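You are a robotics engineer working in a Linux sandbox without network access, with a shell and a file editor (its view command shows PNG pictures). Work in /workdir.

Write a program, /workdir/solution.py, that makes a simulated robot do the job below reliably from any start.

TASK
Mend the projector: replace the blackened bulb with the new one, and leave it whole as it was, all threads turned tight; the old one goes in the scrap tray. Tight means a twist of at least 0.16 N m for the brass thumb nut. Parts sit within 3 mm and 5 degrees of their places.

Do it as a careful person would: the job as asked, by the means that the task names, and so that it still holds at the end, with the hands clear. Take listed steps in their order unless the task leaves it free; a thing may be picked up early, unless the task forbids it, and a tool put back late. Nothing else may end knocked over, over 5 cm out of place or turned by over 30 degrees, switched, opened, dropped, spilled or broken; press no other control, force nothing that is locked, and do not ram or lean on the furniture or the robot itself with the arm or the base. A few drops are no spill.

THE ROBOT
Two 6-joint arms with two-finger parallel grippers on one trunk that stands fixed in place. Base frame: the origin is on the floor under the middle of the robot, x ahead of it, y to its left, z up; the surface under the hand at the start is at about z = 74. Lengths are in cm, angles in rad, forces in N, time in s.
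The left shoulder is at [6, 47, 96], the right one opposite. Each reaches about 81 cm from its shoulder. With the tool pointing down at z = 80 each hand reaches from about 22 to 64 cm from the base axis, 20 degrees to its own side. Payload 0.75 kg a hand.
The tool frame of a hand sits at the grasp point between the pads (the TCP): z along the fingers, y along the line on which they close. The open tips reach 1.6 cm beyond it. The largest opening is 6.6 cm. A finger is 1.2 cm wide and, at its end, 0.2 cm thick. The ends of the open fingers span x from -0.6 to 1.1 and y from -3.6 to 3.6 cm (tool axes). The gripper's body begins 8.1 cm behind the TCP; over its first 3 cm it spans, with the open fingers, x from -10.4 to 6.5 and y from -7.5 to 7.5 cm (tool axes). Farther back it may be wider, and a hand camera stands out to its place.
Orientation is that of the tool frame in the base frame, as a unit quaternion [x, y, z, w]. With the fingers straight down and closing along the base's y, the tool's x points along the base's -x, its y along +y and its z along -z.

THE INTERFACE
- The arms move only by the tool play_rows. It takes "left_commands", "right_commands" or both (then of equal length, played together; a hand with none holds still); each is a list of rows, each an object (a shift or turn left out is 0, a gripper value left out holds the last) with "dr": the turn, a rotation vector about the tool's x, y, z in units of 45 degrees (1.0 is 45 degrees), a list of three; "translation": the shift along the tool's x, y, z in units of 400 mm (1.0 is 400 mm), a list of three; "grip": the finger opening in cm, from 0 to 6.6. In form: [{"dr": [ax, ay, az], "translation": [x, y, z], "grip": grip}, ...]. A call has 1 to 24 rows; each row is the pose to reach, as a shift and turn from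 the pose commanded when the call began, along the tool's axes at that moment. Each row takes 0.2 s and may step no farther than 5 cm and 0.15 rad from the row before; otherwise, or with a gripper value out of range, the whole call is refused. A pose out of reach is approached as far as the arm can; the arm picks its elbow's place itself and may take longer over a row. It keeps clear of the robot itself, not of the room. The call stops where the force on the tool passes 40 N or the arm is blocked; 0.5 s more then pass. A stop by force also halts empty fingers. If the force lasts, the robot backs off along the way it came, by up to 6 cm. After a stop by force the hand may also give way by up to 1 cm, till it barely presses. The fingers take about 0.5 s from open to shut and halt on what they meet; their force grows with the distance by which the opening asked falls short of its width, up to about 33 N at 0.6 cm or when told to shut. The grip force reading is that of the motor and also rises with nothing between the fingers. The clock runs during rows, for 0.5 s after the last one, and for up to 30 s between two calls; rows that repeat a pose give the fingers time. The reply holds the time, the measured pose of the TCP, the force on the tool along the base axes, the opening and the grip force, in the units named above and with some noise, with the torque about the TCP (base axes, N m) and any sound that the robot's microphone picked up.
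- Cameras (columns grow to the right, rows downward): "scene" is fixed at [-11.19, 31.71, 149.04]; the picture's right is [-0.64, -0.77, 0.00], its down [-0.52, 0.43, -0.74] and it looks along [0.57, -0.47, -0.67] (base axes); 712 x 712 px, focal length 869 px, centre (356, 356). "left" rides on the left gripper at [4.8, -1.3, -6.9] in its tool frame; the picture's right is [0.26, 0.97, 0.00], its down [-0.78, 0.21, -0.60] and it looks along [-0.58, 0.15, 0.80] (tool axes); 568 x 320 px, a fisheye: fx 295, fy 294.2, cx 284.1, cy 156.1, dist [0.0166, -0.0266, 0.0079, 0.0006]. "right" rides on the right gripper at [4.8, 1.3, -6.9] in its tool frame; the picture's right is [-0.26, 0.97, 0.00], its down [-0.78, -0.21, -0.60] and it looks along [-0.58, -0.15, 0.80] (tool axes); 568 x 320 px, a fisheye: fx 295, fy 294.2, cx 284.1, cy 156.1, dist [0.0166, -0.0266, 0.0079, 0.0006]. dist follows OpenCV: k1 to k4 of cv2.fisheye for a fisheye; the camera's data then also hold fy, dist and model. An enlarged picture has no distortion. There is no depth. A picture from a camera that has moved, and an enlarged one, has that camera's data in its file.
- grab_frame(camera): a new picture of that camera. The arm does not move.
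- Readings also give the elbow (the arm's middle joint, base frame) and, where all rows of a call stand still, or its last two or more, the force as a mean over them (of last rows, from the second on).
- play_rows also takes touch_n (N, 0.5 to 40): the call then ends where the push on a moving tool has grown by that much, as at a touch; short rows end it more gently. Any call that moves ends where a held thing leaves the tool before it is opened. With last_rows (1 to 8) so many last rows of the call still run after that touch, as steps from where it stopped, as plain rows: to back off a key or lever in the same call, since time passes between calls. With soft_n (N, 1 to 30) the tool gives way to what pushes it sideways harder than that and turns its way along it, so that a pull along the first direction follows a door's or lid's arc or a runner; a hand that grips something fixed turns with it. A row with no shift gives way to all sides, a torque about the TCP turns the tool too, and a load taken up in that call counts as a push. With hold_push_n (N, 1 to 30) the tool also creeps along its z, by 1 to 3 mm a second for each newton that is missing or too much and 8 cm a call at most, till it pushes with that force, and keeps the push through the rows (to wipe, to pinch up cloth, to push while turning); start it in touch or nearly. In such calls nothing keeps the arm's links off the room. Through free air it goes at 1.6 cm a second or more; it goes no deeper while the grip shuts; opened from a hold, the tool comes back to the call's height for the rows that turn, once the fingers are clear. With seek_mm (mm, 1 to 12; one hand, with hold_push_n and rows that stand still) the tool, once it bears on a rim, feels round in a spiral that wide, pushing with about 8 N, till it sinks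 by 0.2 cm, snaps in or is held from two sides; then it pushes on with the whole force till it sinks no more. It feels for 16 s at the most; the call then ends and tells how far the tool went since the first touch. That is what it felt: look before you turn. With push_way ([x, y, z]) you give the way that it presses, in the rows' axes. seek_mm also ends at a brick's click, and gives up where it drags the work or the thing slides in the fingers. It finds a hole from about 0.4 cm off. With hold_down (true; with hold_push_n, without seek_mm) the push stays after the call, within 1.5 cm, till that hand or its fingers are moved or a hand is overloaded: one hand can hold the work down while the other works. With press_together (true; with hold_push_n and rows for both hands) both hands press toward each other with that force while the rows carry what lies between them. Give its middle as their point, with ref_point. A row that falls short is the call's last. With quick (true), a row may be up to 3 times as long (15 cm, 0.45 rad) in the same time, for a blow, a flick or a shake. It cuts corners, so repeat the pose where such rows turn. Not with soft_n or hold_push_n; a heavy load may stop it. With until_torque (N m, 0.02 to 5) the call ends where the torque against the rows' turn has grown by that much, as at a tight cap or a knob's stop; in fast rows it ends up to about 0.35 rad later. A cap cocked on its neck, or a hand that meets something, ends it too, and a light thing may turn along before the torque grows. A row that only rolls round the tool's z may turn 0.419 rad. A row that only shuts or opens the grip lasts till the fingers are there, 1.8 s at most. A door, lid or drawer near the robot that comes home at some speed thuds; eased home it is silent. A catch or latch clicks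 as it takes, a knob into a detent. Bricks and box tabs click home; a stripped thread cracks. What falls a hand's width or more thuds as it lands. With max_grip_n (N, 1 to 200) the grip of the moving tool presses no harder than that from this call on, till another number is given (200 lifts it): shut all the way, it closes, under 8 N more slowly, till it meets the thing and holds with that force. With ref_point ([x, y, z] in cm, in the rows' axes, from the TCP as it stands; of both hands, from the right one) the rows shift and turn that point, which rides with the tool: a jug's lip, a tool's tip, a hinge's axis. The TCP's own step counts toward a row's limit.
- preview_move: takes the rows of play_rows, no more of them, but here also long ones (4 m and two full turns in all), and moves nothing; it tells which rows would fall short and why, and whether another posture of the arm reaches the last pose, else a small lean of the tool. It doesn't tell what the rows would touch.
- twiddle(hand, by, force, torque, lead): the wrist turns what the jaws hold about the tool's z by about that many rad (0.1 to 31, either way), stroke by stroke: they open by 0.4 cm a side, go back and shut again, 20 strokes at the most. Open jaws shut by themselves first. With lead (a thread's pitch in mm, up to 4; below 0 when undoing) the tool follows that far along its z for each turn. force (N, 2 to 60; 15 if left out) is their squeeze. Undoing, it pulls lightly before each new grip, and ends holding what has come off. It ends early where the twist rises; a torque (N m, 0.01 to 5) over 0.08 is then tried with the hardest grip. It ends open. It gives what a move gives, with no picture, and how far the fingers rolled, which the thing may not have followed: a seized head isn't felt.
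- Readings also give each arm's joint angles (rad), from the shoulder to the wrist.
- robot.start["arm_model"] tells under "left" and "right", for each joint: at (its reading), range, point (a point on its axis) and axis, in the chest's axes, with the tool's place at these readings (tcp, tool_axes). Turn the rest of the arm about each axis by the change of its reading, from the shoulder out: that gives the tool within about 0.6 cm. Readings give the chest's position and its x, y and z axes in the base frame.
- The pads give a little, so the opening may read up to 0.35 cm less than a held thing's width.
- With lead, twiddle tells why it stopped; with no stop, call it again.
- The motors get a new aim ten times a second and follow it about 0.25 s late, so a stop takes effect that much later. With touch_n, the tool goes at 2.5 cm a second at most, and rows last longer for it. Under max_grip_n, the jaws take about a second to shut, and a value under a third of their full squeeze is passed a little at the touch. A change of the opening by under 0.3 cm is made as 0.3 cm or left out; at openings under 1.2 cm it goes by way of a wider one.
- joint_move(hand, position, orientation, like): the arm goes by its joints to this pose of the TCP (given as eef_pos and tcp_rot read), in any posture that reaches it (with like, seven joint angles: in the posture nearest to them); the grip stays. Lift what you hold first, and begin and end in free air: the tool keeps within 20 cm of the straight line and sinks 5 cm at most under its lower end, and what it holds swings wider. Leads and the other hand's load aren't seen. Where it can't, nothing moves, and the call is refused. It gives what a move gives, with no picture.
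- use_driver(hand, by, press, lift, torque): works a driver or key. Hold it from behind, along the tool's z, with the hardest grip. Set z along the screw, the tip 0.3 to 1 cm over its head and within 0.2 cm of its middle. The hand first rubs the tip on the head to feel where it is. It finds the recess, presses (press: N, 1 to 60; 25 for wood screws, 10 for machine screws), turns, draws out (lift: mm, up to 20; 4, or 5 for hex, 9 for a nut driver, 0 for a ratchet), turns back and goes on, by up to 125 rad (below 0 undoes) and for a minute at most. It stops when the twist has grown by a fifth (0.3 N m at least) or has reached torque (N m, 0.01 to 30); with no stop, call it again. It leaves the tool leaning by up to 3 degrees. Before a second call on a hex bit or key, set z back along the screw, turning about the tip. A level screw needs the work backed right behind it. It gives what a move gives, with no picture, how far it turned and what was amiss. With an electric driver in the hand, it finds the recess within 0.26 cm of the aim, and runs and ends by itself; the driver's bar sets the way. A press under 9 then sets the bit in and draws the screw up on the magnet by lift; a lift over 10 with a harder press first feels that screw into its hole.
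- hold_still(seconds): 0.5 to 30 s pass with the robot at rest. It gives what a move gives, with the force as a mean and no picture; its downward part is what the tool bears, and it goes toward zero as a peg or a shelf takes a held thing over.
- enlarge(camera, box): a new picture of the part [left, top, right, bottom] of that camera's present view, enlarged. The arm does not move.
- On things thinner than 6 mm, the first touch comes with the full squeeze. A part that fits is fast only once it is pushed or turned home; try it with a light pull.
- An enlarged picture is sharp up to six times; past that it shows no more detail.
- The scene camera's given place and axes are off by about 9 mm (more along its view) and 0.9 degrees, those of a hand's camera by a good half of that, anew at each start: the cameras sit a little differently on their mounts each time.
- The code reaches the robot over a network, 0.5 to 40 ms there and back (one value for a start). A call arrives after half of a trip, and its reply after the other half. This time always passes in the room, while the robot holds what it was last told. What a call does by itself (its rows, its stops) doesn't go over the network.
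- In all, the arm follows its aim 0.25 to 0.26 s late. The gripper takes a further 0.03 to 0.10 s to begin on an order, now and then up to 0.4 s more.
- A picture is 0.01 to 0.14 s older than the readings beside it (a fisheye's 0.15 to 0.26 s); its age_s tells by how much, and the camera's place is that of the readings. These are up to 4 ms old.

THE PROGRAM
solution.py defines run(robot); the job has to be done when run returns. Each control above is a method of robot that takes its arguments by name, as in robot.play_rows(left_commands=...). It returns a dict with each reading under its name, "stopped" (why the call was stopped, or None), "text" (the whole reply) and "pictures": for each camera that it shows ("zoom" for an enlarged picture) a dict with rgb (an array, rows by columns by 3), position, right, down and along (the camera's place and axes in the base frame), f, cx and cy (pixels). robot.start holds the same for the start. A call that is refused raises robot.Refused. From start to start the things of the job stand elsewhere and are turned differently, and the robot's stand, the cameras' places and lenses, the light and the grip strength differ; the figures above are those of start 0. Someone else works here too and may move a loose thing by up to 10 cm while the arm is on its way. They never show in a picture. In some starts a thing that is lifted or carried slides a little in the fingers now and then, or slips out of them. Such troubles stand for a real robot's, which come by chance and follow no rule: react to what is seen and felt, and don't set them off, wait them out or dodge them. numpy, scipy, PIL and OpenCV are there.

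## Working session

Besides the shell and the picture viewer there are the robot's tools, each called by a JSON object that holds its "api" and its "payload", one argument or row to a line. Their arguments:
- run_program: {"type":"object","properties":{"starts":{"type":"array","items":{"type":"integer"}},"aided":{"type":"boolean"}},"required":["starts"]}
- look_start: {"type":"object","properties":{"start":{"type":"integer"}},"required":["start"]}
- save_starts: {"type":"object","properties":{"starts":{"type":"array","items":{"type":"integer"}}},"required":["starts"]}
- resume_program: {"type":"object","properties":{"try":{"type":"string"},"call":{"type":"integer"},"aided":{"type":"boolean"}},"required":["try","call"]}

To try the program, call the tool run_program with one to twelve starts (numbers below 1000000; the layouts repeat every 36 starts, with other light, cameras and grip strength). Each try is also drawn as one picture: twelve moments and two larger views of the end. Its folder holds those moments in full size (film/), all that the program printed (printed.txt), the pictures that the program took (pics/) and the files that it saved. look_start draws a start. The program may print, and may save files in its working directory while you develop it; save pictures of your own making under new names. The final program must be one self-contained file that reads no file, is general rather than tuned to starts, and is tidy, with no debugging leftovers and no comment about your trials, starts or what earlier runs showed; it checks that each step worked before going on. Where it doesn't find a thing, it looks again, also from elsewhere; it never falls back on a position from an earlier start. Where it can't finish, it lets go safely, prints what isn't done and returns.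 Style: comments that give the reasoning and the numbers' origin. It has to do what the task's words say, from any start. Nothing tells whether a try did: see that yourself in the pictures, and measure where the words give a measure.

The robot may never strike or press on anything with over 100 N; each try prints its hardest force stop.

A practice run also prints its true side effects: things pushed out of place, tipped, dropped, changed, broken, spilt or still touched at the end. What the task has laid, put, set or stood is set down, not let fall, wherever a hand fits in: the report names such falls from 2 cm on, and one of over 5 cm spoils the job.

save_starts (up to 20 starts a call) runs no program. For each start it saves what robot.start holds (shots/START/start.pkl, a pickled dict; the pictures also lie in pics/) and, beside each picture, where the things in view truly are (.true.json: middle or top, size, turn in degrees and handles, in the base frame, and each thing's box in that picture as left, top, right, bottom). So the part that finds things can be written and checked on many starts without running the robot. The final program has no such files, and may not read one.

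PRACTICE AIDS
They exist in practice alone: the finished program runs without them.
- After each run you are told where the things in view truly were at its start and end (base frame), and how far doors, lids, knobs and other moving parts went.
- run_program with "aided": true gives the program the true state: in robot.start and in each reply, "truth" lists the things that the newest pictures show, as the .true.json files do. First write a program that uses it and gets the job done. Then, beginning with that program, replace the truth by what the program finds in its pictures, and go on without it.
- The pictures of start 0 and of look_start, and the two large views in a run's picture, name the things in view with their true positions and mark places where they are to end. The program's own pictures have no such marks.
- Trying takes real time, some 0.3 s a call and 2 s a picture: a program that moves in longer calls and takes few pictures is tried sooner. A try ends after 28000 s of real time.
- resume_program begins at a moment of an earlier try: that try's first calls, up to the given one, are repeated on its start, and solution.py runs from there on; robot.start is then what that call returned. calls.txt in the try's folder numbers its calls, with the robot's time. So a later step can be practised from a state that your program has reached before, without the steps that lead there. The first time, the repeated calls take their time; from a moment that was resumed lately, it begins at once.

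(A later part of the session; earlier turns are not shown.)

```bash
cd /workdir; wc -l src/*.py; cat src/b_arm.py
```

```text
   349 src/a_geo.py
   417 src/b_arm.py
   137 src/c_things.py
   334 src/d_room.py
   261 src/e_job.py
   334 src/f_job.py
    10 src/mk.py
   106 src/z_dev.py
  1948 total


# ------------------------------------------------------------------ the arms

JOINTS = [0, 1, 3, 4, 5, 6]  # the third of the seven readings is a fixed joint
# Friction lets a joint rest this far (rad) either side of its aim; the shoulder's band lies
# off centre because of gravity. These are first guesses, relearnt at every move in free air.
PLAY = np.array([0.002, 0.011, 0.007, 0.003, 0.004, 0.004])
DROOP = np.array([0.0, -0.008, 0.002, 0.002, -0.002, 0.0])
STIFFNESS = np.array([43, 265, 227, 10.4, 37, 10.4]) * 100  # N cm/rad: torque reading against lag
STRAIGHT_ELBOW = 0.62  # the elbow reads 0.2 when straight, and wanders unless it is bent by some 24 degrees
STRAIGHT_WRIST = 0.3
WRIST = np.array([0, 0, -20.0])  # where the last three axes meet, in the tool frame
# The fingers' inner faces recede, so they grip with their tips, which span x from -0.07 to 0.93.
PAD = np.array([0.43, 0, 1.5])
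OPEN = 6.6


def finger_edges(width):
    """The outline of both fingers in the tool frame, triangulated from pictures at several openings."""
    parts = []
    for s in (-1, 1):
        y = width / 2 - 0.009
        near, far = (0.928, s * y, 1.6), (-0.071, s * y, 1.59)
        parts += [line(near, far, 0.1, EZ, LIGHT, 0.1),
                  line(far, (-1.637, s * (y + 0.436), -2.91), 0.22, -EX, LIGHT),
                  line((0.928, s * (y + 0.165), 1.6), (1.433, s * (y + 1.282), -0.9), 0.13, (1, s, 0.5), LIGHT, 0.1)]
    return np.vstack(parts)


def finger_points():
    """Points on the +y finger, from cross-sections: z, the span in x, and that in y from the tip's inner edge."""
    sections = np.array([(1.6, -0.07, 0.93, 0, 0.2), (-0.9, -0.95, 1.45, 0.25, 1.3), (-2.6, -1.55, 2.2, 0.3, 2.2),
                         (-4.0, -2.1, 3.1, 0.4, 3.4), (-7.5, -3.0, 3.1, 0.4, 4.2)])
    points = []
    for z in (1.6, 1.1, 0.6, 0, -0.9, -1.8, -2.6, -4, -5.2, -6.4, -7.5):
        x0, x1, y0, y1 = (np.interp(-z, -sections[:, 0], column) for column in sections[:, 1:].T)
        points += [(x, y, z) for x in np.linspace(x0, x1, 3) for y in (y0, y1)]
    return np.array(points)


def finger_pair(width):
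    finger = FINGER + (0, width / 2, 0)
    return np.vstack([finger, finger * (1, -1, 1)])


FINGER = finger_points()
# Balls round the rail, the motor and the bracket that stands out to -x.
BODY_BALL = 1.8
BODY = np.vstack([fill(part, 2.2) for part in (box(-2.2, 2.2, -5.4, 5.4, -9.1, -8.9), box(-2.2, 2.2, -1.5, 1.5, -15, -11.5),
                                               box(-9.4, -5, -1.2, 1.2, -12.9, -10.6))])


class Arm:
    """One arm, addressed by the true pose of its tool in the world frame.

    The joints' zeros are off by up to 6 degrees and the camera sits up to 1 cm off its given
    place, so both are measured: the camera against its own fingers, the joints against the cover.
    """

    def __init__(self, link, side):
        self.link, self.side = link, side
        start = link.robot.start
        model = start["arm_model"][side]
        chest = np.array([0, 0, round(start["chest position"][2])])
        self.q0 = np.array(model["at"])[JOINTS]
        self.limits = np.array(model["range"])[JOINTS] + [0.1, -0.1]
        self.limits[2, 0], self.limits[4, 0] = STRAIGHT_ELBOW, STRAIGHT_WRIST
        self.points = np.array(model["point"])[JOINTS] + chest
        self.axes = unit(np.array(model["axis"])[JOINTS])
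        self.tool0 = pose(nearest_rotation(np.array(model["tool_axes"]).T), np.array(model["tcp"]) + chest)
        # The tool's z is the last joint's axis; rounding in the model must not make a roll wobble.
        self.clockwise = np.sign(self.axes[5] @ self.tool0[:3, 2])  # the reading's way that tightens a nut
        self.axes[5], self.points[5] = self.tool0[:3, 2] * self.clockwise, self.tool0[:3, 3]
        self.lens = View(start["pictures"][side])
        self.mount = inv(self.tool0) @ self.lens.T  # the camera in the tool frame
        self.mount_prior = (self.mount, np.diag([0.01] * 3 + [0.6] * 3) ** 2)
        self.mount_measured = False
        self.faults = np.zeros(9)  # six joint zeros, and the sag of shoulder, elbow and wrist
        self.base_prior = self.base = np.eye(4)  # the base frame in the world frame
        self.sightings = []
        self.read()
        self.aim = self.q.copy()  # the joints as last commanded
        self.band = np.stack([-PLAY, PLAY]) + DROOP  # aim minus reading at which a joint starts to move

    # Kinematics as the readings tell it.

    def chain(self, q):
        """The tool's pose, and the joints' axes and points, in the base frame."""
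        M, axes, points = np.eye(4), [], []
        for axis, point, angle in zip(self.axes, self.points, q - self.q0):
            axes.append(M[:3, :3] @ axis)
            points.append(M[:3, :3] @ point + M[:3, 3])
            R = turn(axis * angle)
            M = M @ pose(R, point - R @ point)
        return M @ self.tool0, np.array(axes), np.array(points)

    def read(self):
        """The joints read in steps of 1.5 mrad; the finer tool position sharpens them."""
        r = self.link.reading
        q = np.array(r[self.side + "_joint angles"])[JOINTS]
        read = pose(Rotation.from_quat(r[self.side + "_tcp_rot"]).as_matrix(), r[self.side + "_eef_pos"])
        T, axes, points = self.chain(q)
        w = np.array([1 / 0.001] * 3 + [1 / 0.012] * 3)
        J = np.vstack([axes.T, np.cross(axes, T[:3, 3] - points).T]) * w[:, None]
        self.q = q + np.linalg.solve(J.T @ J + np.eye(6) / 0.0006 ** 2, J.T @ (w * between(T, read)))
        self.width = r[self.side + "_gripper_width"]
        self.force = np.array(r[self.side + "_contact_force"])
        self.torque = np.array(r[self.side + "_wrist_torque"])

    # Kinematics as it truly is.

    def errors(self, q, faults=None):
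        """True joint angles minus readings."""
        faults = self.faults if faults is None else faults
        # Gravity's moments on shoulder, elbow and wrist, as shares of those of a stretched arm.
        forearm = q[1] + q[2] - np.pi / 2
        hand = np.cos(forearm) * np.cos(q[4]) - np.sin(forearm) * np.sin(q[4]) * np.cos(q[3])
        wrist = np.cos(forearm) * np.cos(q[4]) * np.cos(q[3]) - np.sin(forearm) * np.sin(q[4])
        shoulder = 0.5 * (np.sin(q[1]) + np.cos(forearm)) + 0.1 * hand
        return faults[:6] + [0, faults[6] * shoulder, faults[7] * (np.cos(forearm) + 0.2 * hand), 0, faults[8] * wrist, 0]

    def true(self, q):
        return self.base @ self.chain(q + self.errors(q))[0]

    @property
    def T(self):
        return self.true(self.q)

    @property
    def shoulder(self):
        return apply(self.base, self.points[1])

    def jacobian(self, q, point=(0, 0, 0)):
        """The turn of the tool and the shift of a point of it for each joint, in the world's axes."""
        T, axes, points = self.chain(q + self.errors(q))
        R = self.base[:3, :3]
        return np.vstack([R @ axes.T, R @ np.cross(axes, apply(T, point) - points).T])

    def solve(self, T, q):
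        """The readings near q at which the tool truly is at T, or None."""
        q = q.copy()
        w = np.array([20.0] * 3 + [1.0] * 3)
        for _ in range(40):
            e = between(self.true(q), T) * w
            size = np.linalg.norm(e)
            if size < 2e-3:
                return q
            J = self.jacobian(q) * w[:, None]
            step = np.linalg.solve(J.T @ J + np.eye(6) * (0.01 + 0.3 * size), J.T @ e)
            q += step * min(1, 0.5 / (np.abs(step).max() + 1e-12))
            q[2] = max(q[2], 0.3)
        return None

    def posture(self, T):
        """The readings for T in closed form, with the elbow up and each joint clear of its limits, or None."""
        T = inv(self.base) @ T
        shoulder, elbow, wrist = self.points[1], self.points[2], self.points[4]
        upper, fore, reach = elbow - shoulder, wrist - elbow, apply(T, WRIST) - shoulder
        a, b, c = np.linalg.norm([upper, fore, reach], axis=1)
        if not 20 < c < a + b:
            return None
        bend = np.arccos((c * c - a * a - b * b) / (2 * a * b))
        rise = np.arcsin(reach[2] / c) + np.arctan2(b * np.sin(bend), a + b * np.cos(bend))
        ahead = unit((wrist - shoulder) * [1, 1, 0])
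        q = self.q0 + [angle_about(self.axes[0], ahead, reach), np.arctan2(upper[2], upper @ ahead) - rise,
                       bend - angle_between(upper, fore), 0, 0, 0]
        _, _, points = self.chain(q)
        q[4] = angle_between(points[4] - points[2], T[:3, 2])
        for joint, column in ((3, 2), (5, 0)):
            now, axes, _ = self.chain(q)
            q[joint] += angle_about(axes[joint], now[:3, column], T[:3, column])
        q = (q - self.errors(q) + np.pi) % (2 * np.pi) - np.pi
        return q if self.slack(q) > 0 else None

    def slack(self, q):
        """How far the joints are from their limits."""
        return min((q - self.limits[:, 0]).min(), (self.limits[:, 1] - q).min())

    def balls(self, q, width):
        """Centres and radii of balls that cover the arm and the hand, and the tool's pose."""
        T, _, points = self.chain(q + self.errors(q))
        T, points = self.base @ T, apply(self.base, points)
        hand = apply(T, np.vstack([finger_pair(width), BODY, self.mount[:3, 3] + (0.5, 0, -0.8), WRIST * 0.85]))
        links = np.vstack([np.linspace(points[1], points[2], 7), np.linspace(points[2], points[4], 9)])
        radii = np.r_[np.zeros(2 * len(FINGER)), np.full(len(BODY), BODY_BALL), 2.2, 3.8, np.full(len(links), 4.2)]
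        return np.vstack([hand, links]), radii, T

    # Calibration.

    def measure_mount(self):
        """Places the camera in the tool frame from the fingers' outlines at two openings."""
        pictures = []
        for opening in (3.5, OPEN):
            self.grip(opening)
            pictures.append((View(self.link.call("grab_frame", camera=self.side)["pictures"][self.side]), finger_edges(self.width)))
        # A coarse search comes first: 1 cm on the mount is 30 pixels at the fingertips.
        grid = np.arange(-1.2, 1.21, 0.08)
        moves = np.array(list(itertools.product(grid, grid, np.arange(-1.2, 1.21, 0.3)))) @ self.mount[:3, :3].T
        score = sum(contrast(view, edges[::2], self.mount, -moves, 0.09) for view, edges in pictures)
        sigma = np.array([0.6 * DEG] * 3 + [0.8] * 3)
        fit = fit_pose(lambda _: [(view, edges, lambda X: X) for view, edges in pictures],
                       shift(*moves[score.argmax()]) @ self.mount, sigma, (6, 4, 2.5, 2), 0.7)
        if fit.share < 0.55:
            return False
        information = np.linalg.inv(fit.cov + np.diag([0.15 * DEG] * 3 + [0.01] * 3) ** 2)
        self.mount, self.mount_measured = fit.T, True
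        self.mount_prior = (fit.T, np.linalg.inv(information + np.diag(sigma ** -2)))
        return True

    def learn(self, camera):
        """Refits the arm's faults and its place in the world to the camera poses fitted so far."""
        if not self.sightings:
            self.base_prior = self.base = shift(*(camera.T - self.T @ self.mount)[:2, 3]) @ self.base
        base = self.base_prior
        # Backlash, which the model leaves out, moves the camera by about 0.2 degrees and 0.8 mm.
        cov = camera.cov + np.diag([0.2 * DEG] * 3 + [0.08] * 3) ** 2
        self.sightings.append((self.q.copy(), camera, np.linalg.cholesky(np.linalg.inv(cov)).T))
        mount0, mount_cov = self.mount_prior
        mount_root = np.linalg.cholesky(np.linalg.inv(mount_cov)).T
        spread = np.r_[np.array([1.5, 2, 2, 4, 3, 4]) * DEG, 0.02, 0.02, 0.01, np.array([0.4, 0.4, 4]) * DEG, 3, 3, 0.7]

        def unpack(x):
            return x[:9], pose(turn(x[9:12]), x[12:15]) @ base, nudge(mount0, x[15:])

        def misses(x):
            faults, frame, mount = unpack(x)
            r = [root @ (between(fit.T, frame @ self.chain(q + self.errors(q, faults))[0] @ mount) - fit.mean)
                 for q, fit, root in self.sightings]
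            return np.concatenate(r + [x[:15] / spread, mount_root @ x[15:]])

        D = self.base @ inv(base)
        x = np.r_[self.faults, rotvec(D[:3, :3]), D[:3, 3], between(mount0, self.mount)]
        scale = np.r_[spread, [0.01] * 3, [0.3] * 3]
        for loss in ("linear", "soft_l1"):
            x = least_squares(misses, x, loss=loss, f_scale=2.0, x_scale=scale, max_nfev=5).x
        self.faults, self.base, self.mount = unpack(x)

    # Pictures.

    def look(self):
        """A picture with the camera's true pose, the fingers masked."""
        view = View(self.link.call("grab_frame", camera=self.side)["pictures"][self.side])
        view.T, view.mask = self.T @ self.mount, self.finger_mask()
        return view

    def finger_mask(self):
        mask = np.zeros(self.lens.mask.shape, np.uint8)
        for s in (-1, 1):
            uv = self.lens.project((FINGER[FINGER[:, 2] > -6.5] + (0, self.width / 2, 0)) * (1, s, 1), self.mount)
            # A fisheye bends straight edges, so the finger is drawn slice by slice.
            for first in range(0, len(uv) - 6, 6):
                cv2.fillConvexPoly(mask, cv2.convexHull(np.clip(uv[first:first + 12], -3000, 3000).astype(np.int32)), 1)
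        return cv2.dilate(mask, np.ones((7, 7), np.uint8)) > 0

    # Motion.

    def play(self, aims, grip=None, **options):
        """Sends joint aims as rows, adding rows where a step would pass the limits of 5 cm and
        0.15 rad (0.419 for a plain roll). Gives the reason of a stop, or None."""
        steps, last = [], self.aim
        for aim in aims:
            d = between(self.chain(last)[0], self.chain(aim)[0])
            most = 0.4 if np.abs(aim - last)[:5].max() < 1e-9 else 0.14
            n = int(max(np.linalg.norm(d[:3]) / most, abs(aim[5] - last[5]) / most, np.linalg.norm(d[3:]) / 4.6)) + 1
            steps += [last + (aim - last) * (i + 1) / n for i in range(n)]
            last = aim
        # The joints take half a second to come to rest, and a picture is a quarter of a second old.
        steps += [last] * 2
        for batch in np.array_split(np.array(steps), (len(steps) + 23) // 24):
            origin = inv(self.chain(self.aim)[0])
            rows = [{"translation": (D[:3, 3] / 40).tolist(), "dr": (rotvec(D[:3, :3]) / (np.pi / 4)).tolist()}
                    for D in (origin @ self.chain(aim)[0] for aim in batch)]
            if grip is not None:
                rows[0]["grip"] = float(grip)
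            stopped = self.link.call("play_rows", **{self.side + "_commands": rows}, **options)["stopped"]
            # After a stop the robot takes its measured pose as the new aim.
            self.aim = self.q.copy() if stopped else batch[-1].copy()
            if stopped:
                return stopped
        return None

    def follow(self, postures, free=True, **options):
        """Drives the readings through the postures, each aim leading by the joint's friction band.
        In free air, the lead that is left at the end tells where the band really lies."""
        middle, half = self.band.mean(0), 0.5 * (self.band[1] - self.band[0])
        # A joint left at the edge of its band creeps on, so those that are to rest are eased off.
        lead = np.clip(self.aim - self.q, middle - 0.5 * half, middle + 0.5 * half)
        way, last, aims = np.zeros(6), self.q.copy(), []
        for q in postures:
            moves = np.abs(q - last) > 0.0006
            way, last = np.where(moves, np.sign(q - last), way), np.where(moves, q, last)
            lead = np.where(way == 0, lead, middle + way * half)
            aims.append(q + lead)
        stopped = self.play(aims, **options)
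        if stopped and "until_torque" not in options:
            raise Trouble(f"the {self.side} arm was {stopped}")
        if free:
            for j in np.flatnonzero(way):
                lag, edge, s = self.aim[j] - self.q[j], int(way[j] > 0), way[j]
                self.band[1 - edge, j] = lag - s * np.clip(s * (lag - self.band[1 - edge, j]), 0.8 * PLAY[j], 3 * PLAY[j])
                self.band[edge, j] = lag
            # A band far off its usual place means that the aim is not where it is thought to be.
            off = self.band.mean(0) - DROOP
            off -= np.clip(off, -0.012, 0.012)
            self.band, self.aim = self.band - off, self.aim - off
        return stopped

    def rows(self, corners):
        """Postures along straight pieces in joint space, easing in and out, at most 3 cm and
        0.13 rad apart. Gives them and the way gone at each, in cm."""
        dense = np.vstack([np.linspace(a, b, 8, endpoint=False) for a, b in zip(corners, corners[1:])] + [corners[-1]])
        poses = [self.chain(q)[0] for q in dense]
        steps = np.array([between(A, B) for A, B in zip(poses, poses[1:])])
        sizes = np.maximum.reduce([np.linalg.norm(steps[:, 3:], axis=1), np.linalg.norm(steps[:, :3], axis=1) * 3 / 0.13,
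                                   np.abs(np.diff(dense, axis=0)).max(1) * 3 / 0.16])
        marks = np.r_[0, np.cumsum(sizes + 1e-6)]
        count = np.arange(int(marks[-1] / 3) + 6)
        speeds = np.minimum(np.minimum(count + 1, 0.6 * (len(count) - count)), 3.5)
        gone = np.cumsum(speeds) / speeds.sum() * marks[-1]
        return np.column_stack([np.interp(gone, marks, column) for column in dense.T]), gone

    def move(self, T, speed=5.0, free=True, **options):
        """Goes along a straight line to T, easing in and out, at about speed cm/s."""
        q, T0 = self.q, self.T
        d = between(T0, T)
        n = int(max(np.linalg.norm(d[3:]) / (0.2 * speed), np.linalg.norm(d[:3]) / 0.06)) + 1
        n += 2 * (n > 1)
        postures = []
        for t in np.arange(1, n + 1) / n:
            q = self.solve(nudge(T0, d * (0.4 * t + 0.6 * t * t * (3 - 2 * t))), q)
            if q is None or self.slack(q) < -0.085:
                raise Trouble(f"the {self.side} arm cannot reach {np.round(T[:3, 3], 1)}")
            postures.append(q)
        self.follow(postures, free, **options)

    def settle(self, T, point=PAD, across=0.05, tries=5):
        """Brings a point of the tool to its place at T in small steps. The big joints stick and
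        slip by about 3 mrad, so the wrist takes up what is left, at the cost of a slight tilt."""
        scale = np.array([0.7 * DEG] * 3 + [across, across, 0.15])
        for _ in range(tries):
            e = np.r_[between(self.T, T)[:3], apply(T, point) - apply(self.T, point)] / scale
            if max(np.linalg.norm(e[:3]), np.hypot(*e[3:5]), abs(e[5])) < 1:
                return
            J, options = self.jacobian(self.q, point) / scale[:, None], []
            for moving in itertools.product((0, 1), repeat=3):
                A = J * (moving + (1, 1, 1))
                step = np.linalg.solve(A.T @ A + np.eye(6) / 0.03 ** 2, A.T @ e)
                options.append((np.sum((J @ step - e) ** 2) + 0.2 * sum(moving), step))
            step = min(options, key=lambda option: option[0])[1]
            self.follow([self.q + 0.5 * step, self.q + step])

    def advance(self, T, step=0.3):
        """Goes straight to T in short steps, and stops at a touch. Gives how far it stayed short."""
        start = self.T
        d = between(start, T)
        length, way = np.linalg.norm(d[3:]), unit(d[3:])
        # Friction shifts the force reading by several newtons, but stays the same on the way down.
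        unloaded = max(self.force[2], 1.5)
        for t in np.r_[np.linspace(0, 1, int(length / step) + 2)[1:], 1]:
            self.move(nudge(start, d * t), 5 * step, False)
            short = (T[:3, 3] - self.T[:3, 3]) @ way
            if self.force[2] > unloaded + 4.5 or short > (1 - t) * length + 0.9 or short < 0.12:
                break
        return short

    def push(self, force, point=PAD):
        """Makes a point of the tool push upward with about that force (N; below 0 downward). Each joint's
        aim leads by its share of the load, so that the soft arm does not push sideways as well."""
        lead = self.jacobian(self.q, point)[5] * force / STIFFNESS
        half = 0.5 * (self.band[1] - self.band[0])
        aim = self.q + self.band.mean(0) + lead + np.clip(lead, -half, half)
        stopped = self.play([self.aim + (aim - self.aim) * t for t in (0.33, 0.67, 1)])
        if stopped:
            raise Trouble(f"the {self.side} arm was {stopped}")

    def roll(self, reading):
        """Turns only the last joint, to the given reading, easing in and out so that the soft wrist does not swing."""
        start = self.aim[5]
        t = np.linspace(0, 1, int(abs(reading - start) / 0.27) + 3)[1:]
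        self.play([np.r_[self.aim[:5], angle] for angle in start + (reading - start) * t * t * (3 - 2 * t)])

    def spin(self, reading, point, step=0.135, **options):
        """Turns the last joint to the given reading while the wrist keeps a point of the tool,
        which lies off that joint's axis, in its place."""
        q, place, postures = self.q.copy(), apply(self.T, point), []
        for angle in np.linspace(q[5], reading, int(abs(reading - q[5]) / step) + 2)[1:]:
            q = np.r_[q[:5], angle]
            q[3:5] += np.linalg.solve(self.jacobian(q, point)[3:5, 3:5], (place - apply(self.true(q), point))[:2])
            postures.append(q)
        return self.follow(postures, False, **options)

    def grip(self, width, force=None):
        """Sets the opening, or shuts with at most force N. Gives the opening reached."""
        options = {} if force is None else {"max_grip_n": float(force)}
        if self.link.call("play_rows", **{self.side + "_commands": [{"grip": float(width)}] * 2}, **options)["stopped"]:
            self.aim = self.q.copy()
        return self.width


class Link:
    """Passes calls to the robot, keeps the arms' readings fresh and collects what is heard."""

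    def __init__(self, robot):
        self.robot, self.reading, self.arms, self.heard = robot, robot.start, [], ""

    def call(self, name, **arguments):
        try:
            reply = getattr(self.robot, name)(**arguments)
        except self.robot.Refused as refusal:
            raise Trouble(f"{name} was refused: {refusal}")
        self.heard += "".join(text for text in reply["text"].splitlines() if text.startswith("heard"))
        if "left_joint angles" in reply:
            self.reading = reply
            for arm in self.arms:
                arm.read()
        return reply
```

```bash
cd /workdir; cat src/e_job.py
```

```text
# ------------------------------------------------------------------ handling

# A way to hold a thing: the tool's pose in its frame, its width between the pads, the opening
# to go round it with, and how far it reaches past the fingertips toward the hand.
Grasp = namedtuple("Grasp", "cost T width opening depth")
Plan = namedtuple("Plan", "cost arm grasp")
FIRM = 25  # N: the most that a push fit takes
HOVER = 2.5  # cm of air under the fingers or their load before they go down
CENTRED = -np.arctan2(PAD[0], PAD[2] - WRIST[2])  # the lean that puts the wrist right over the pads' middle


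def pads_at(point, yaw=0.0, lean=0.0):
    """The tool's pose with the pads' middle at a point."""
    return pose(tool_down(yaw, lean), point) @ shift(*-PAD)


def from_above(point, width, opening, depth, leans, yaws=(0,)):
    """Grasps of an upright thing whose top is at the point. A lean helps only with reach, so it costs."""
    return [Grasp(2 * i / len(leans), pads_at(point - EZ * depth, yaw * DEG, CENTRED + lean * DEG), width, opening, depth)
            for i, lean in enumerate(leans) for yaw in yaws]


def across_bulb(leans, places):
    """Grasps across a bulb, 3 mm behind the fingertips, at places (z, width) along it. Going
    down a little to one side lets a finger into a narrow gap; the bulb just rolls over to it."""
    return sorted((Grasp(abs(abs(lean) - 72) / 40 + abs(z - 0.3) / 2 + 3 * abs(side),
                         pads_at((0, side, z), 0, lean * DEG) @ shift(0, 0, 0.2), width, width + 1.0 - abs(side), 1.6)
                   for lean in leans for z, width in places for side in (0, -0.25, 0.25)), key=lambda grasp: grasp.cost)


ON_GLASS = [(0.3, 2.5), (1.5, 2.5), (-0.9, 2.5)]
GRASPS = {"nut": from_above(EZ * 1.5, 2.6, 4.2, 0.8, (0, -3, -6, 3, 6, -12)),
          "cover": from_above(EY * 2.8, 5.8, OPEN, 3.0, (0, -12, 12, -22, -32), (-90, 90)),
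          "heat glass": from_above(EZ * 0, 4.3, 6.2, 3.0, (0, -10, 10, -20, 20, -30)),
          "standing bulb": from_above(EZ * 3.8, 2.5, 4.0, 2.4, (0, -5, -10, 5, 10, -18)),
          # With the camera on the side of the tip, it is on top and sees the socket when the bulb is stood up.
          "bulb to stand": across_bulb((50, 65, 78), ON_GLASS),
          "lying bulb": across_bulb([s * a for a in (60, 75, 90, 105, 120) for s in (1, -1)], ON_GLASS + [(2.3, 2.5), (-3.1, 1.5)])}


def spins(options, step=10):
    """For (cost, pose) options of a round thing, all the poses in which it fills the same places."""
    turns = [yawed(angle * DEG) for angle in range(0, 360, step)]
    return [(cost, T @ spin) for cost, T in options for spin in turns]


def pinched(local):
    """Where a thing in the tool frame comes to lie when the fingers shut on it: midway, along the pads."""
    axis = local[:3, 2]
    T = shift(*PAD) @ pose(turn(np.cross(axis, unit(axis * [1, 0, 1])))) @ shift(*-PAD) @ local
    return shift(0, -T[1, 3]) @ T


class Handler(Room):
    """Plans and makes the moves that take a thing and put it somewhere else."""

    def spots(self, thing, wish):
        """Free places on the board, and on the table before it, each with a cost; the best first."""
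        standing = Solids(self.parts([thing])[2:])
        options = []
        for x, y in itertools.product((-14, -6.5, -3, 0, 3, 6), np.arange(-18, 37, 3)):
            for yaw in np.arange(0, thing.symmetry, 45 * DEG) if thing.symmetry else [0]:
                T = thing.resting(x, y, yaw)
                T = shift(*(T[:3, 3] - apply(T, thing.points.mean(0)))[:2]) @ T
                points = apply(T, thing.points[::3])
                low, high = points.min(0) - 0.6, points.max(0) + 0.6
                gap = standing.distance(points).min()
                if gap > 1.4 and floor_under(*low[:2]) == floor_under(*high[:2]) == floor_under(x, y):
                    options.append((0.08 * np.hypot(x - wish[0], y - wish[1]) + 2 / min(gap, 4), T))
        return sorted(options, key=lambda option: option[0])

    def strain(self, arm, T, width, solids, force=0):
        """A cost for a pose that grows as it nears an obstacle or a joint's limit, and with
        how far the soft joints give sideways under an upright force."""
        q = arm.posture(T) if T[2, 2] < 0 and solids.distance(apply(T, finger_pair(width)[::3])).min() > 0.1 else None
        other = self.pressing and self.pressing.balls(self.pressing.q, 0)
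        gap = 0 if q is None else self.clearance(arm, q, width, solids, None, other)
        if gap <= 0.1:
            return np.inf
        J = arm.jacobian(q, PAD)[3:] if force else np.zeros((3, 6))
        return 0.5 / min(gap, 2.5) + 0.04 / (arm.slack(q) + 0.02) + np.linalg.norm(J[:2] @ (J[2] * force / STIFFNESS))

    def cheapest(self, arm, thing, options, grasp, lift, limit=np.inf):
        """Of a thing's poses, the one at which an arm best comes to it, holds it and lifts it; with the cost."""
        solids, best = self.obstacles(thing), (limit, None)
        for cost, T in sorted(options, key=lambda option: option[0]):
            tool = T @ grasp.T
            force = FIRM if isinstance(thing, Bulb) and min(T[2, 2], -grasp.T[2, 2]) > 0.9 else 0
            for X, width, load in ((tool, grasp.opening, force), (shift(0, 0, lift) @ tool, grasp.width, 0),
                                   (tool @ shift(0, 0, -grasp.depth - HOVER), grasp.opening, 0)):
                if cost < best[0]:
                    cost += self.strain(arm, X, width, solids, load)
            if cost < best[0]:
                best = (cost, T)
        return best

    def plan(self, thing, grasps, goals=None, lift=HOVER):
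        """The arm and the grasp that serve best both to take a thing and to put it at one of the goals,
        coming down by lift."""
        starts = [(0.0, thing.T)] if thing is self.cover else spins([(0.0, thing.T)])
        rise = thing.lift if thing.parent is self.projector else HOVER
        best = Plan(np.inf, None, None)
        for grasp, arm in itertools.product(grasps, [arm for arm in self.arms if arm is not self.pressing]):
            cost, start = self.cheapest(arm, thing, starts, grasp, rise, best.cost - grasp.cost)
            if start is not None and goals is not None:
                held = grasp._replace(T=inv(pinched(inv(grasp.T))))
                put, goal = self.cheapest(arm, thing, goals, held, lift, best.cost - grasp.cost - cost)
                cost += np.inf if goal is None else put
            if start is not None and grasp.cost + cost < best.cost:
                best = Plan(grasp.cost + cost, arm, grasp._replace(T=inv(thing.T) @ start @ grasp.T))
        return best

    def way_stations(self, bulb, grasps, goals, lift):
        """Places to lay a bulb from which it can be brought to one of the goals."""
        ways = [(arm, grasp) for grasp in grasps[:3] for arm in self.arms
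                if self.cheapest(arm, bulb, goals, grasp, lift)[1] is not None]
        stations = []
        for cost, T in self.spots(bulb, (-6, -4))[:160]:
            onward = [self.cheapest(arm, bulb, spins([(cost + grasp.cost, T)], 180), grasp, HOVER)[0] for arm, grasp in ways]
            stations.append((min(onward, default=np.inf), T))
        return sorted((station for station in stations if station[0] < np.inf), key=lambda station: station[0])[:24]

    def tray_places(self):
        """Places for a bulb along the tray's floor, which is 6.6 x 10.6 cm."""
        x, y, z = self.tray.T[:3, 3]
        return [(abs(off) / 15, Bulb.lying(x, y, z + 0.4, self.tray.yaw(self.tray.T) + (side + off) * DEG))
                for side in (90, -90) for off in (0, -20, 20)]

    @staticmethod
    def sloping(places):
        """For a bulb that is held by its tip: the lying poses with that end raised. It then sinks by 1.6 cm at most."""
        return [(cost + rise / 8, Bulb.lying(T[0, 3], T[1, 3], T[2, 3] - 1.25, heading(T[:3, 2]), rise * DEG))
                for cost, T in places for rise in (18, 26, 34)]

    def approach(self, plan, thing):
        """Brings the open fingers round a thing, looking twice on the way."""
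        _, arm, grasp = plan
        if arm is None:
            thing.lost = thing.parent is None
            raise Trouble(f"neither hand can get at the {thing.name}")
        self.rest(self.other(arm))
        self.travel(arm, thing.T @ grasp.T @ shift(0, 0, -grasp.depth - HOVER))
        planned, near = thing.T, grasp.T @ shift(0, 0, -grasp.depth - 0.6)
        view = self.look(arm, OPEN)
        if not self.sight(view, thing, 2.0):
            (thing.parent or thing).lost = True
            raise Trouble(f"the {thing.name} is not where it was")
        if np.linalg.norm(between(planned, thing.T)[3:5]) > 1.3:
            raise Trouble(f"the {thing.name} is not quite where it was")
        arm.move(thing.T @ near)
        self.sight(self.look(arm, grasp.opening), thing, 0.4)
        arm.settle(thing.T @ near, across=0.07)
        short = arm.advance(thing.T @ grasp.T, 0.5)
        if short > 0.45:
            raise Trouble(f"the fingers met something {short:.1f} cm short of the {thing.name}")

    def pinch(self, arm, thing, grasp, squeeze):
        # The pads give by up to 0.35 cm; a bulb's collar may get between them instead of its base.
        width = arm.grip(0, squeeze)
        if not grasp.width - 0.45 < width < max(grasp.width + 0.15, 2.6):
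            thing.lost = thing.parent is None
            raise Trouble(f"the fingers shut to {width:.1f} cm on the {thing.name}")
        thing.grasp = grasp

    def take(self, plan, thing):
        """Grips a thing and lifts it clear."""
        self.approach(plan, thing)
        self.pinch(plan.arm, thing, plan.grasp, thing.squeeze)
        self.lift(plan.arm, thing)

    def lift(self, arm, thing):
        """Raises a gripped thing clear of its place, going higher if it slides in the fingers."""
        top = thing.T[2, 3] + (thing.lift if thing.parent is self.projector else HOVER)
        thing.parent, thing.local = arm, pinched(inv(arm.T) @ thing.T)
        for _ in range(2):
            if top - thing.T[2, 3] > 0.4:
                arm.move(shift(0, 0, top - thing.T[2, 3]) @ arm.T, 4.0, False)
                self.check_load(arm)

    def holds(self, arm):
        return arm.width > self.load(arm).grasp.width - 0.7

    def lose(self, thing):
        """Notes that a thing has fallen: back into its seat if it was right above it, else anywhere."""
        seat = self.projector.T @ thing.seat
        if np.hypot(*between(seat, thing.T)[3:5]) < 0.6 and thing.T[2, 3] - seat[2, 3] < thing.lift + 1:
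            thing.set(seat, self.projector)
        else:
            thing.set(self.levelled(thing, thing.T))
            thing.lost = True

    def check_load(self, arm):
        """Makes sure of how the hand holds its load. Gives the picture that showed it."""
        thing = self.load(arm)
        if not self.holds(arm):
            raise Trouble(f"the {thing.name} slipped out of the fingers")
        view = self.look(arm)
        # The blackened bulb does not stand out against the black fingers.
        if thing is not self.old:
            self.sight_load(view, arm)
        return view

    def carry(self, arm, goals, lift):
        """Carries the load to lift cm above the best of the goals, and gives that goal."""
        thing = self.load(arm)
        _, goal = self.cheapest(arm, thing, goals, thing.grasp._replace(T=inv(thing.local)), lift)
        if goal is None:
            raise Trouble(f"the {arm.side} arm cannot bring the {thing.name} to its place")
        self.rest(self.other(arm))
        self.travel(arm, shift(0, 0, lift) @ goal @ inv(thing.local))
        self.check_load(arm)
        return goal

    def let_go(self, arm, grasp, way=None):
        """Opens the hand and takes it away, back along its fingers if no other way is given."""
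        arm.grip(grasp.opening)
        way = -arm.T[:3, 2] if way is None else way
        arm.move(shift(*way * (grasp.depth + HOVER)) @ arm.T, 4.0, False)

    def set_down(self, arm, goal):
        """Lowers the load onto the floor at the goal, which it is above, and lets go."""
        thing = self.load(arm)
        arm.move(shift(0, 0, 1.5) @ goal @ inv(thing.local))
        short = arm.advance(shift(0, 0, -0.8) @ goal @ inv(thing.local)) - 0.8
        if short > 1.3:
            raise Trouble(f"something is under the {thing.name}")
        thing.set(self.levelled(thing, thing.T))
        self.let_go(arm, thing.grasp, EZ)
        thing.lost = not self.sight(self.look(arm, OPEN), thing, 2.0)

    def insert(self, arm, goal, leeway):
        """Lowers the load into its seat, a pose on the projector, trying a little to each side where
        it catches. It is in once it is within leeway cm of the seat's height."""
        thing = self.load(arm)

        def aim(offset, height):
            return shift(*offset + EZ * height) @ self.projector.T @ goal @ inv(thing.local)

        def height():
            return thing.T[2, 3] - (self.projector.T @ goal)[2, 3]

        ring = [np.array([np.cos(a), np.sin(a), 0]) for a in np.arange(12) * 30 * DEG]
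        for offset in [np.zeros(3)] * 2 + [0.13 * way for way in ring[::2]] + [0.26 * way for way in ring[1::2]]:
            # All the close fits begin within 1.5 cm of the seat.
            if height() > 2.5:
                arm.settle(aim(offset, height()), thing.local[:3, 3])
                arm.advance(aim(offset, 1.9), 0.6)
            if height() < 2.5:
                # Nut and bulb leave their seats in view, so one picture shows how far they are off.
                if thing in (self.nut, self.new):
                    self.sight(self.check_load(arm), self.projector, 0.3)
                arm.settle(aim(offset, 1.9), thing.local[:3, 3])
                arm.advance(aim(offset, -0.5), 0.25)
            self.check_load(arm)
            if height() < leeway:
                thing.set(thing.T, self.projector)
                return
            arm.move(aim(offset, max(1.9, height() + 0.9)), 2.0, False)
        raise Trouble(f"the {thing.name} does not go into its seat")
```

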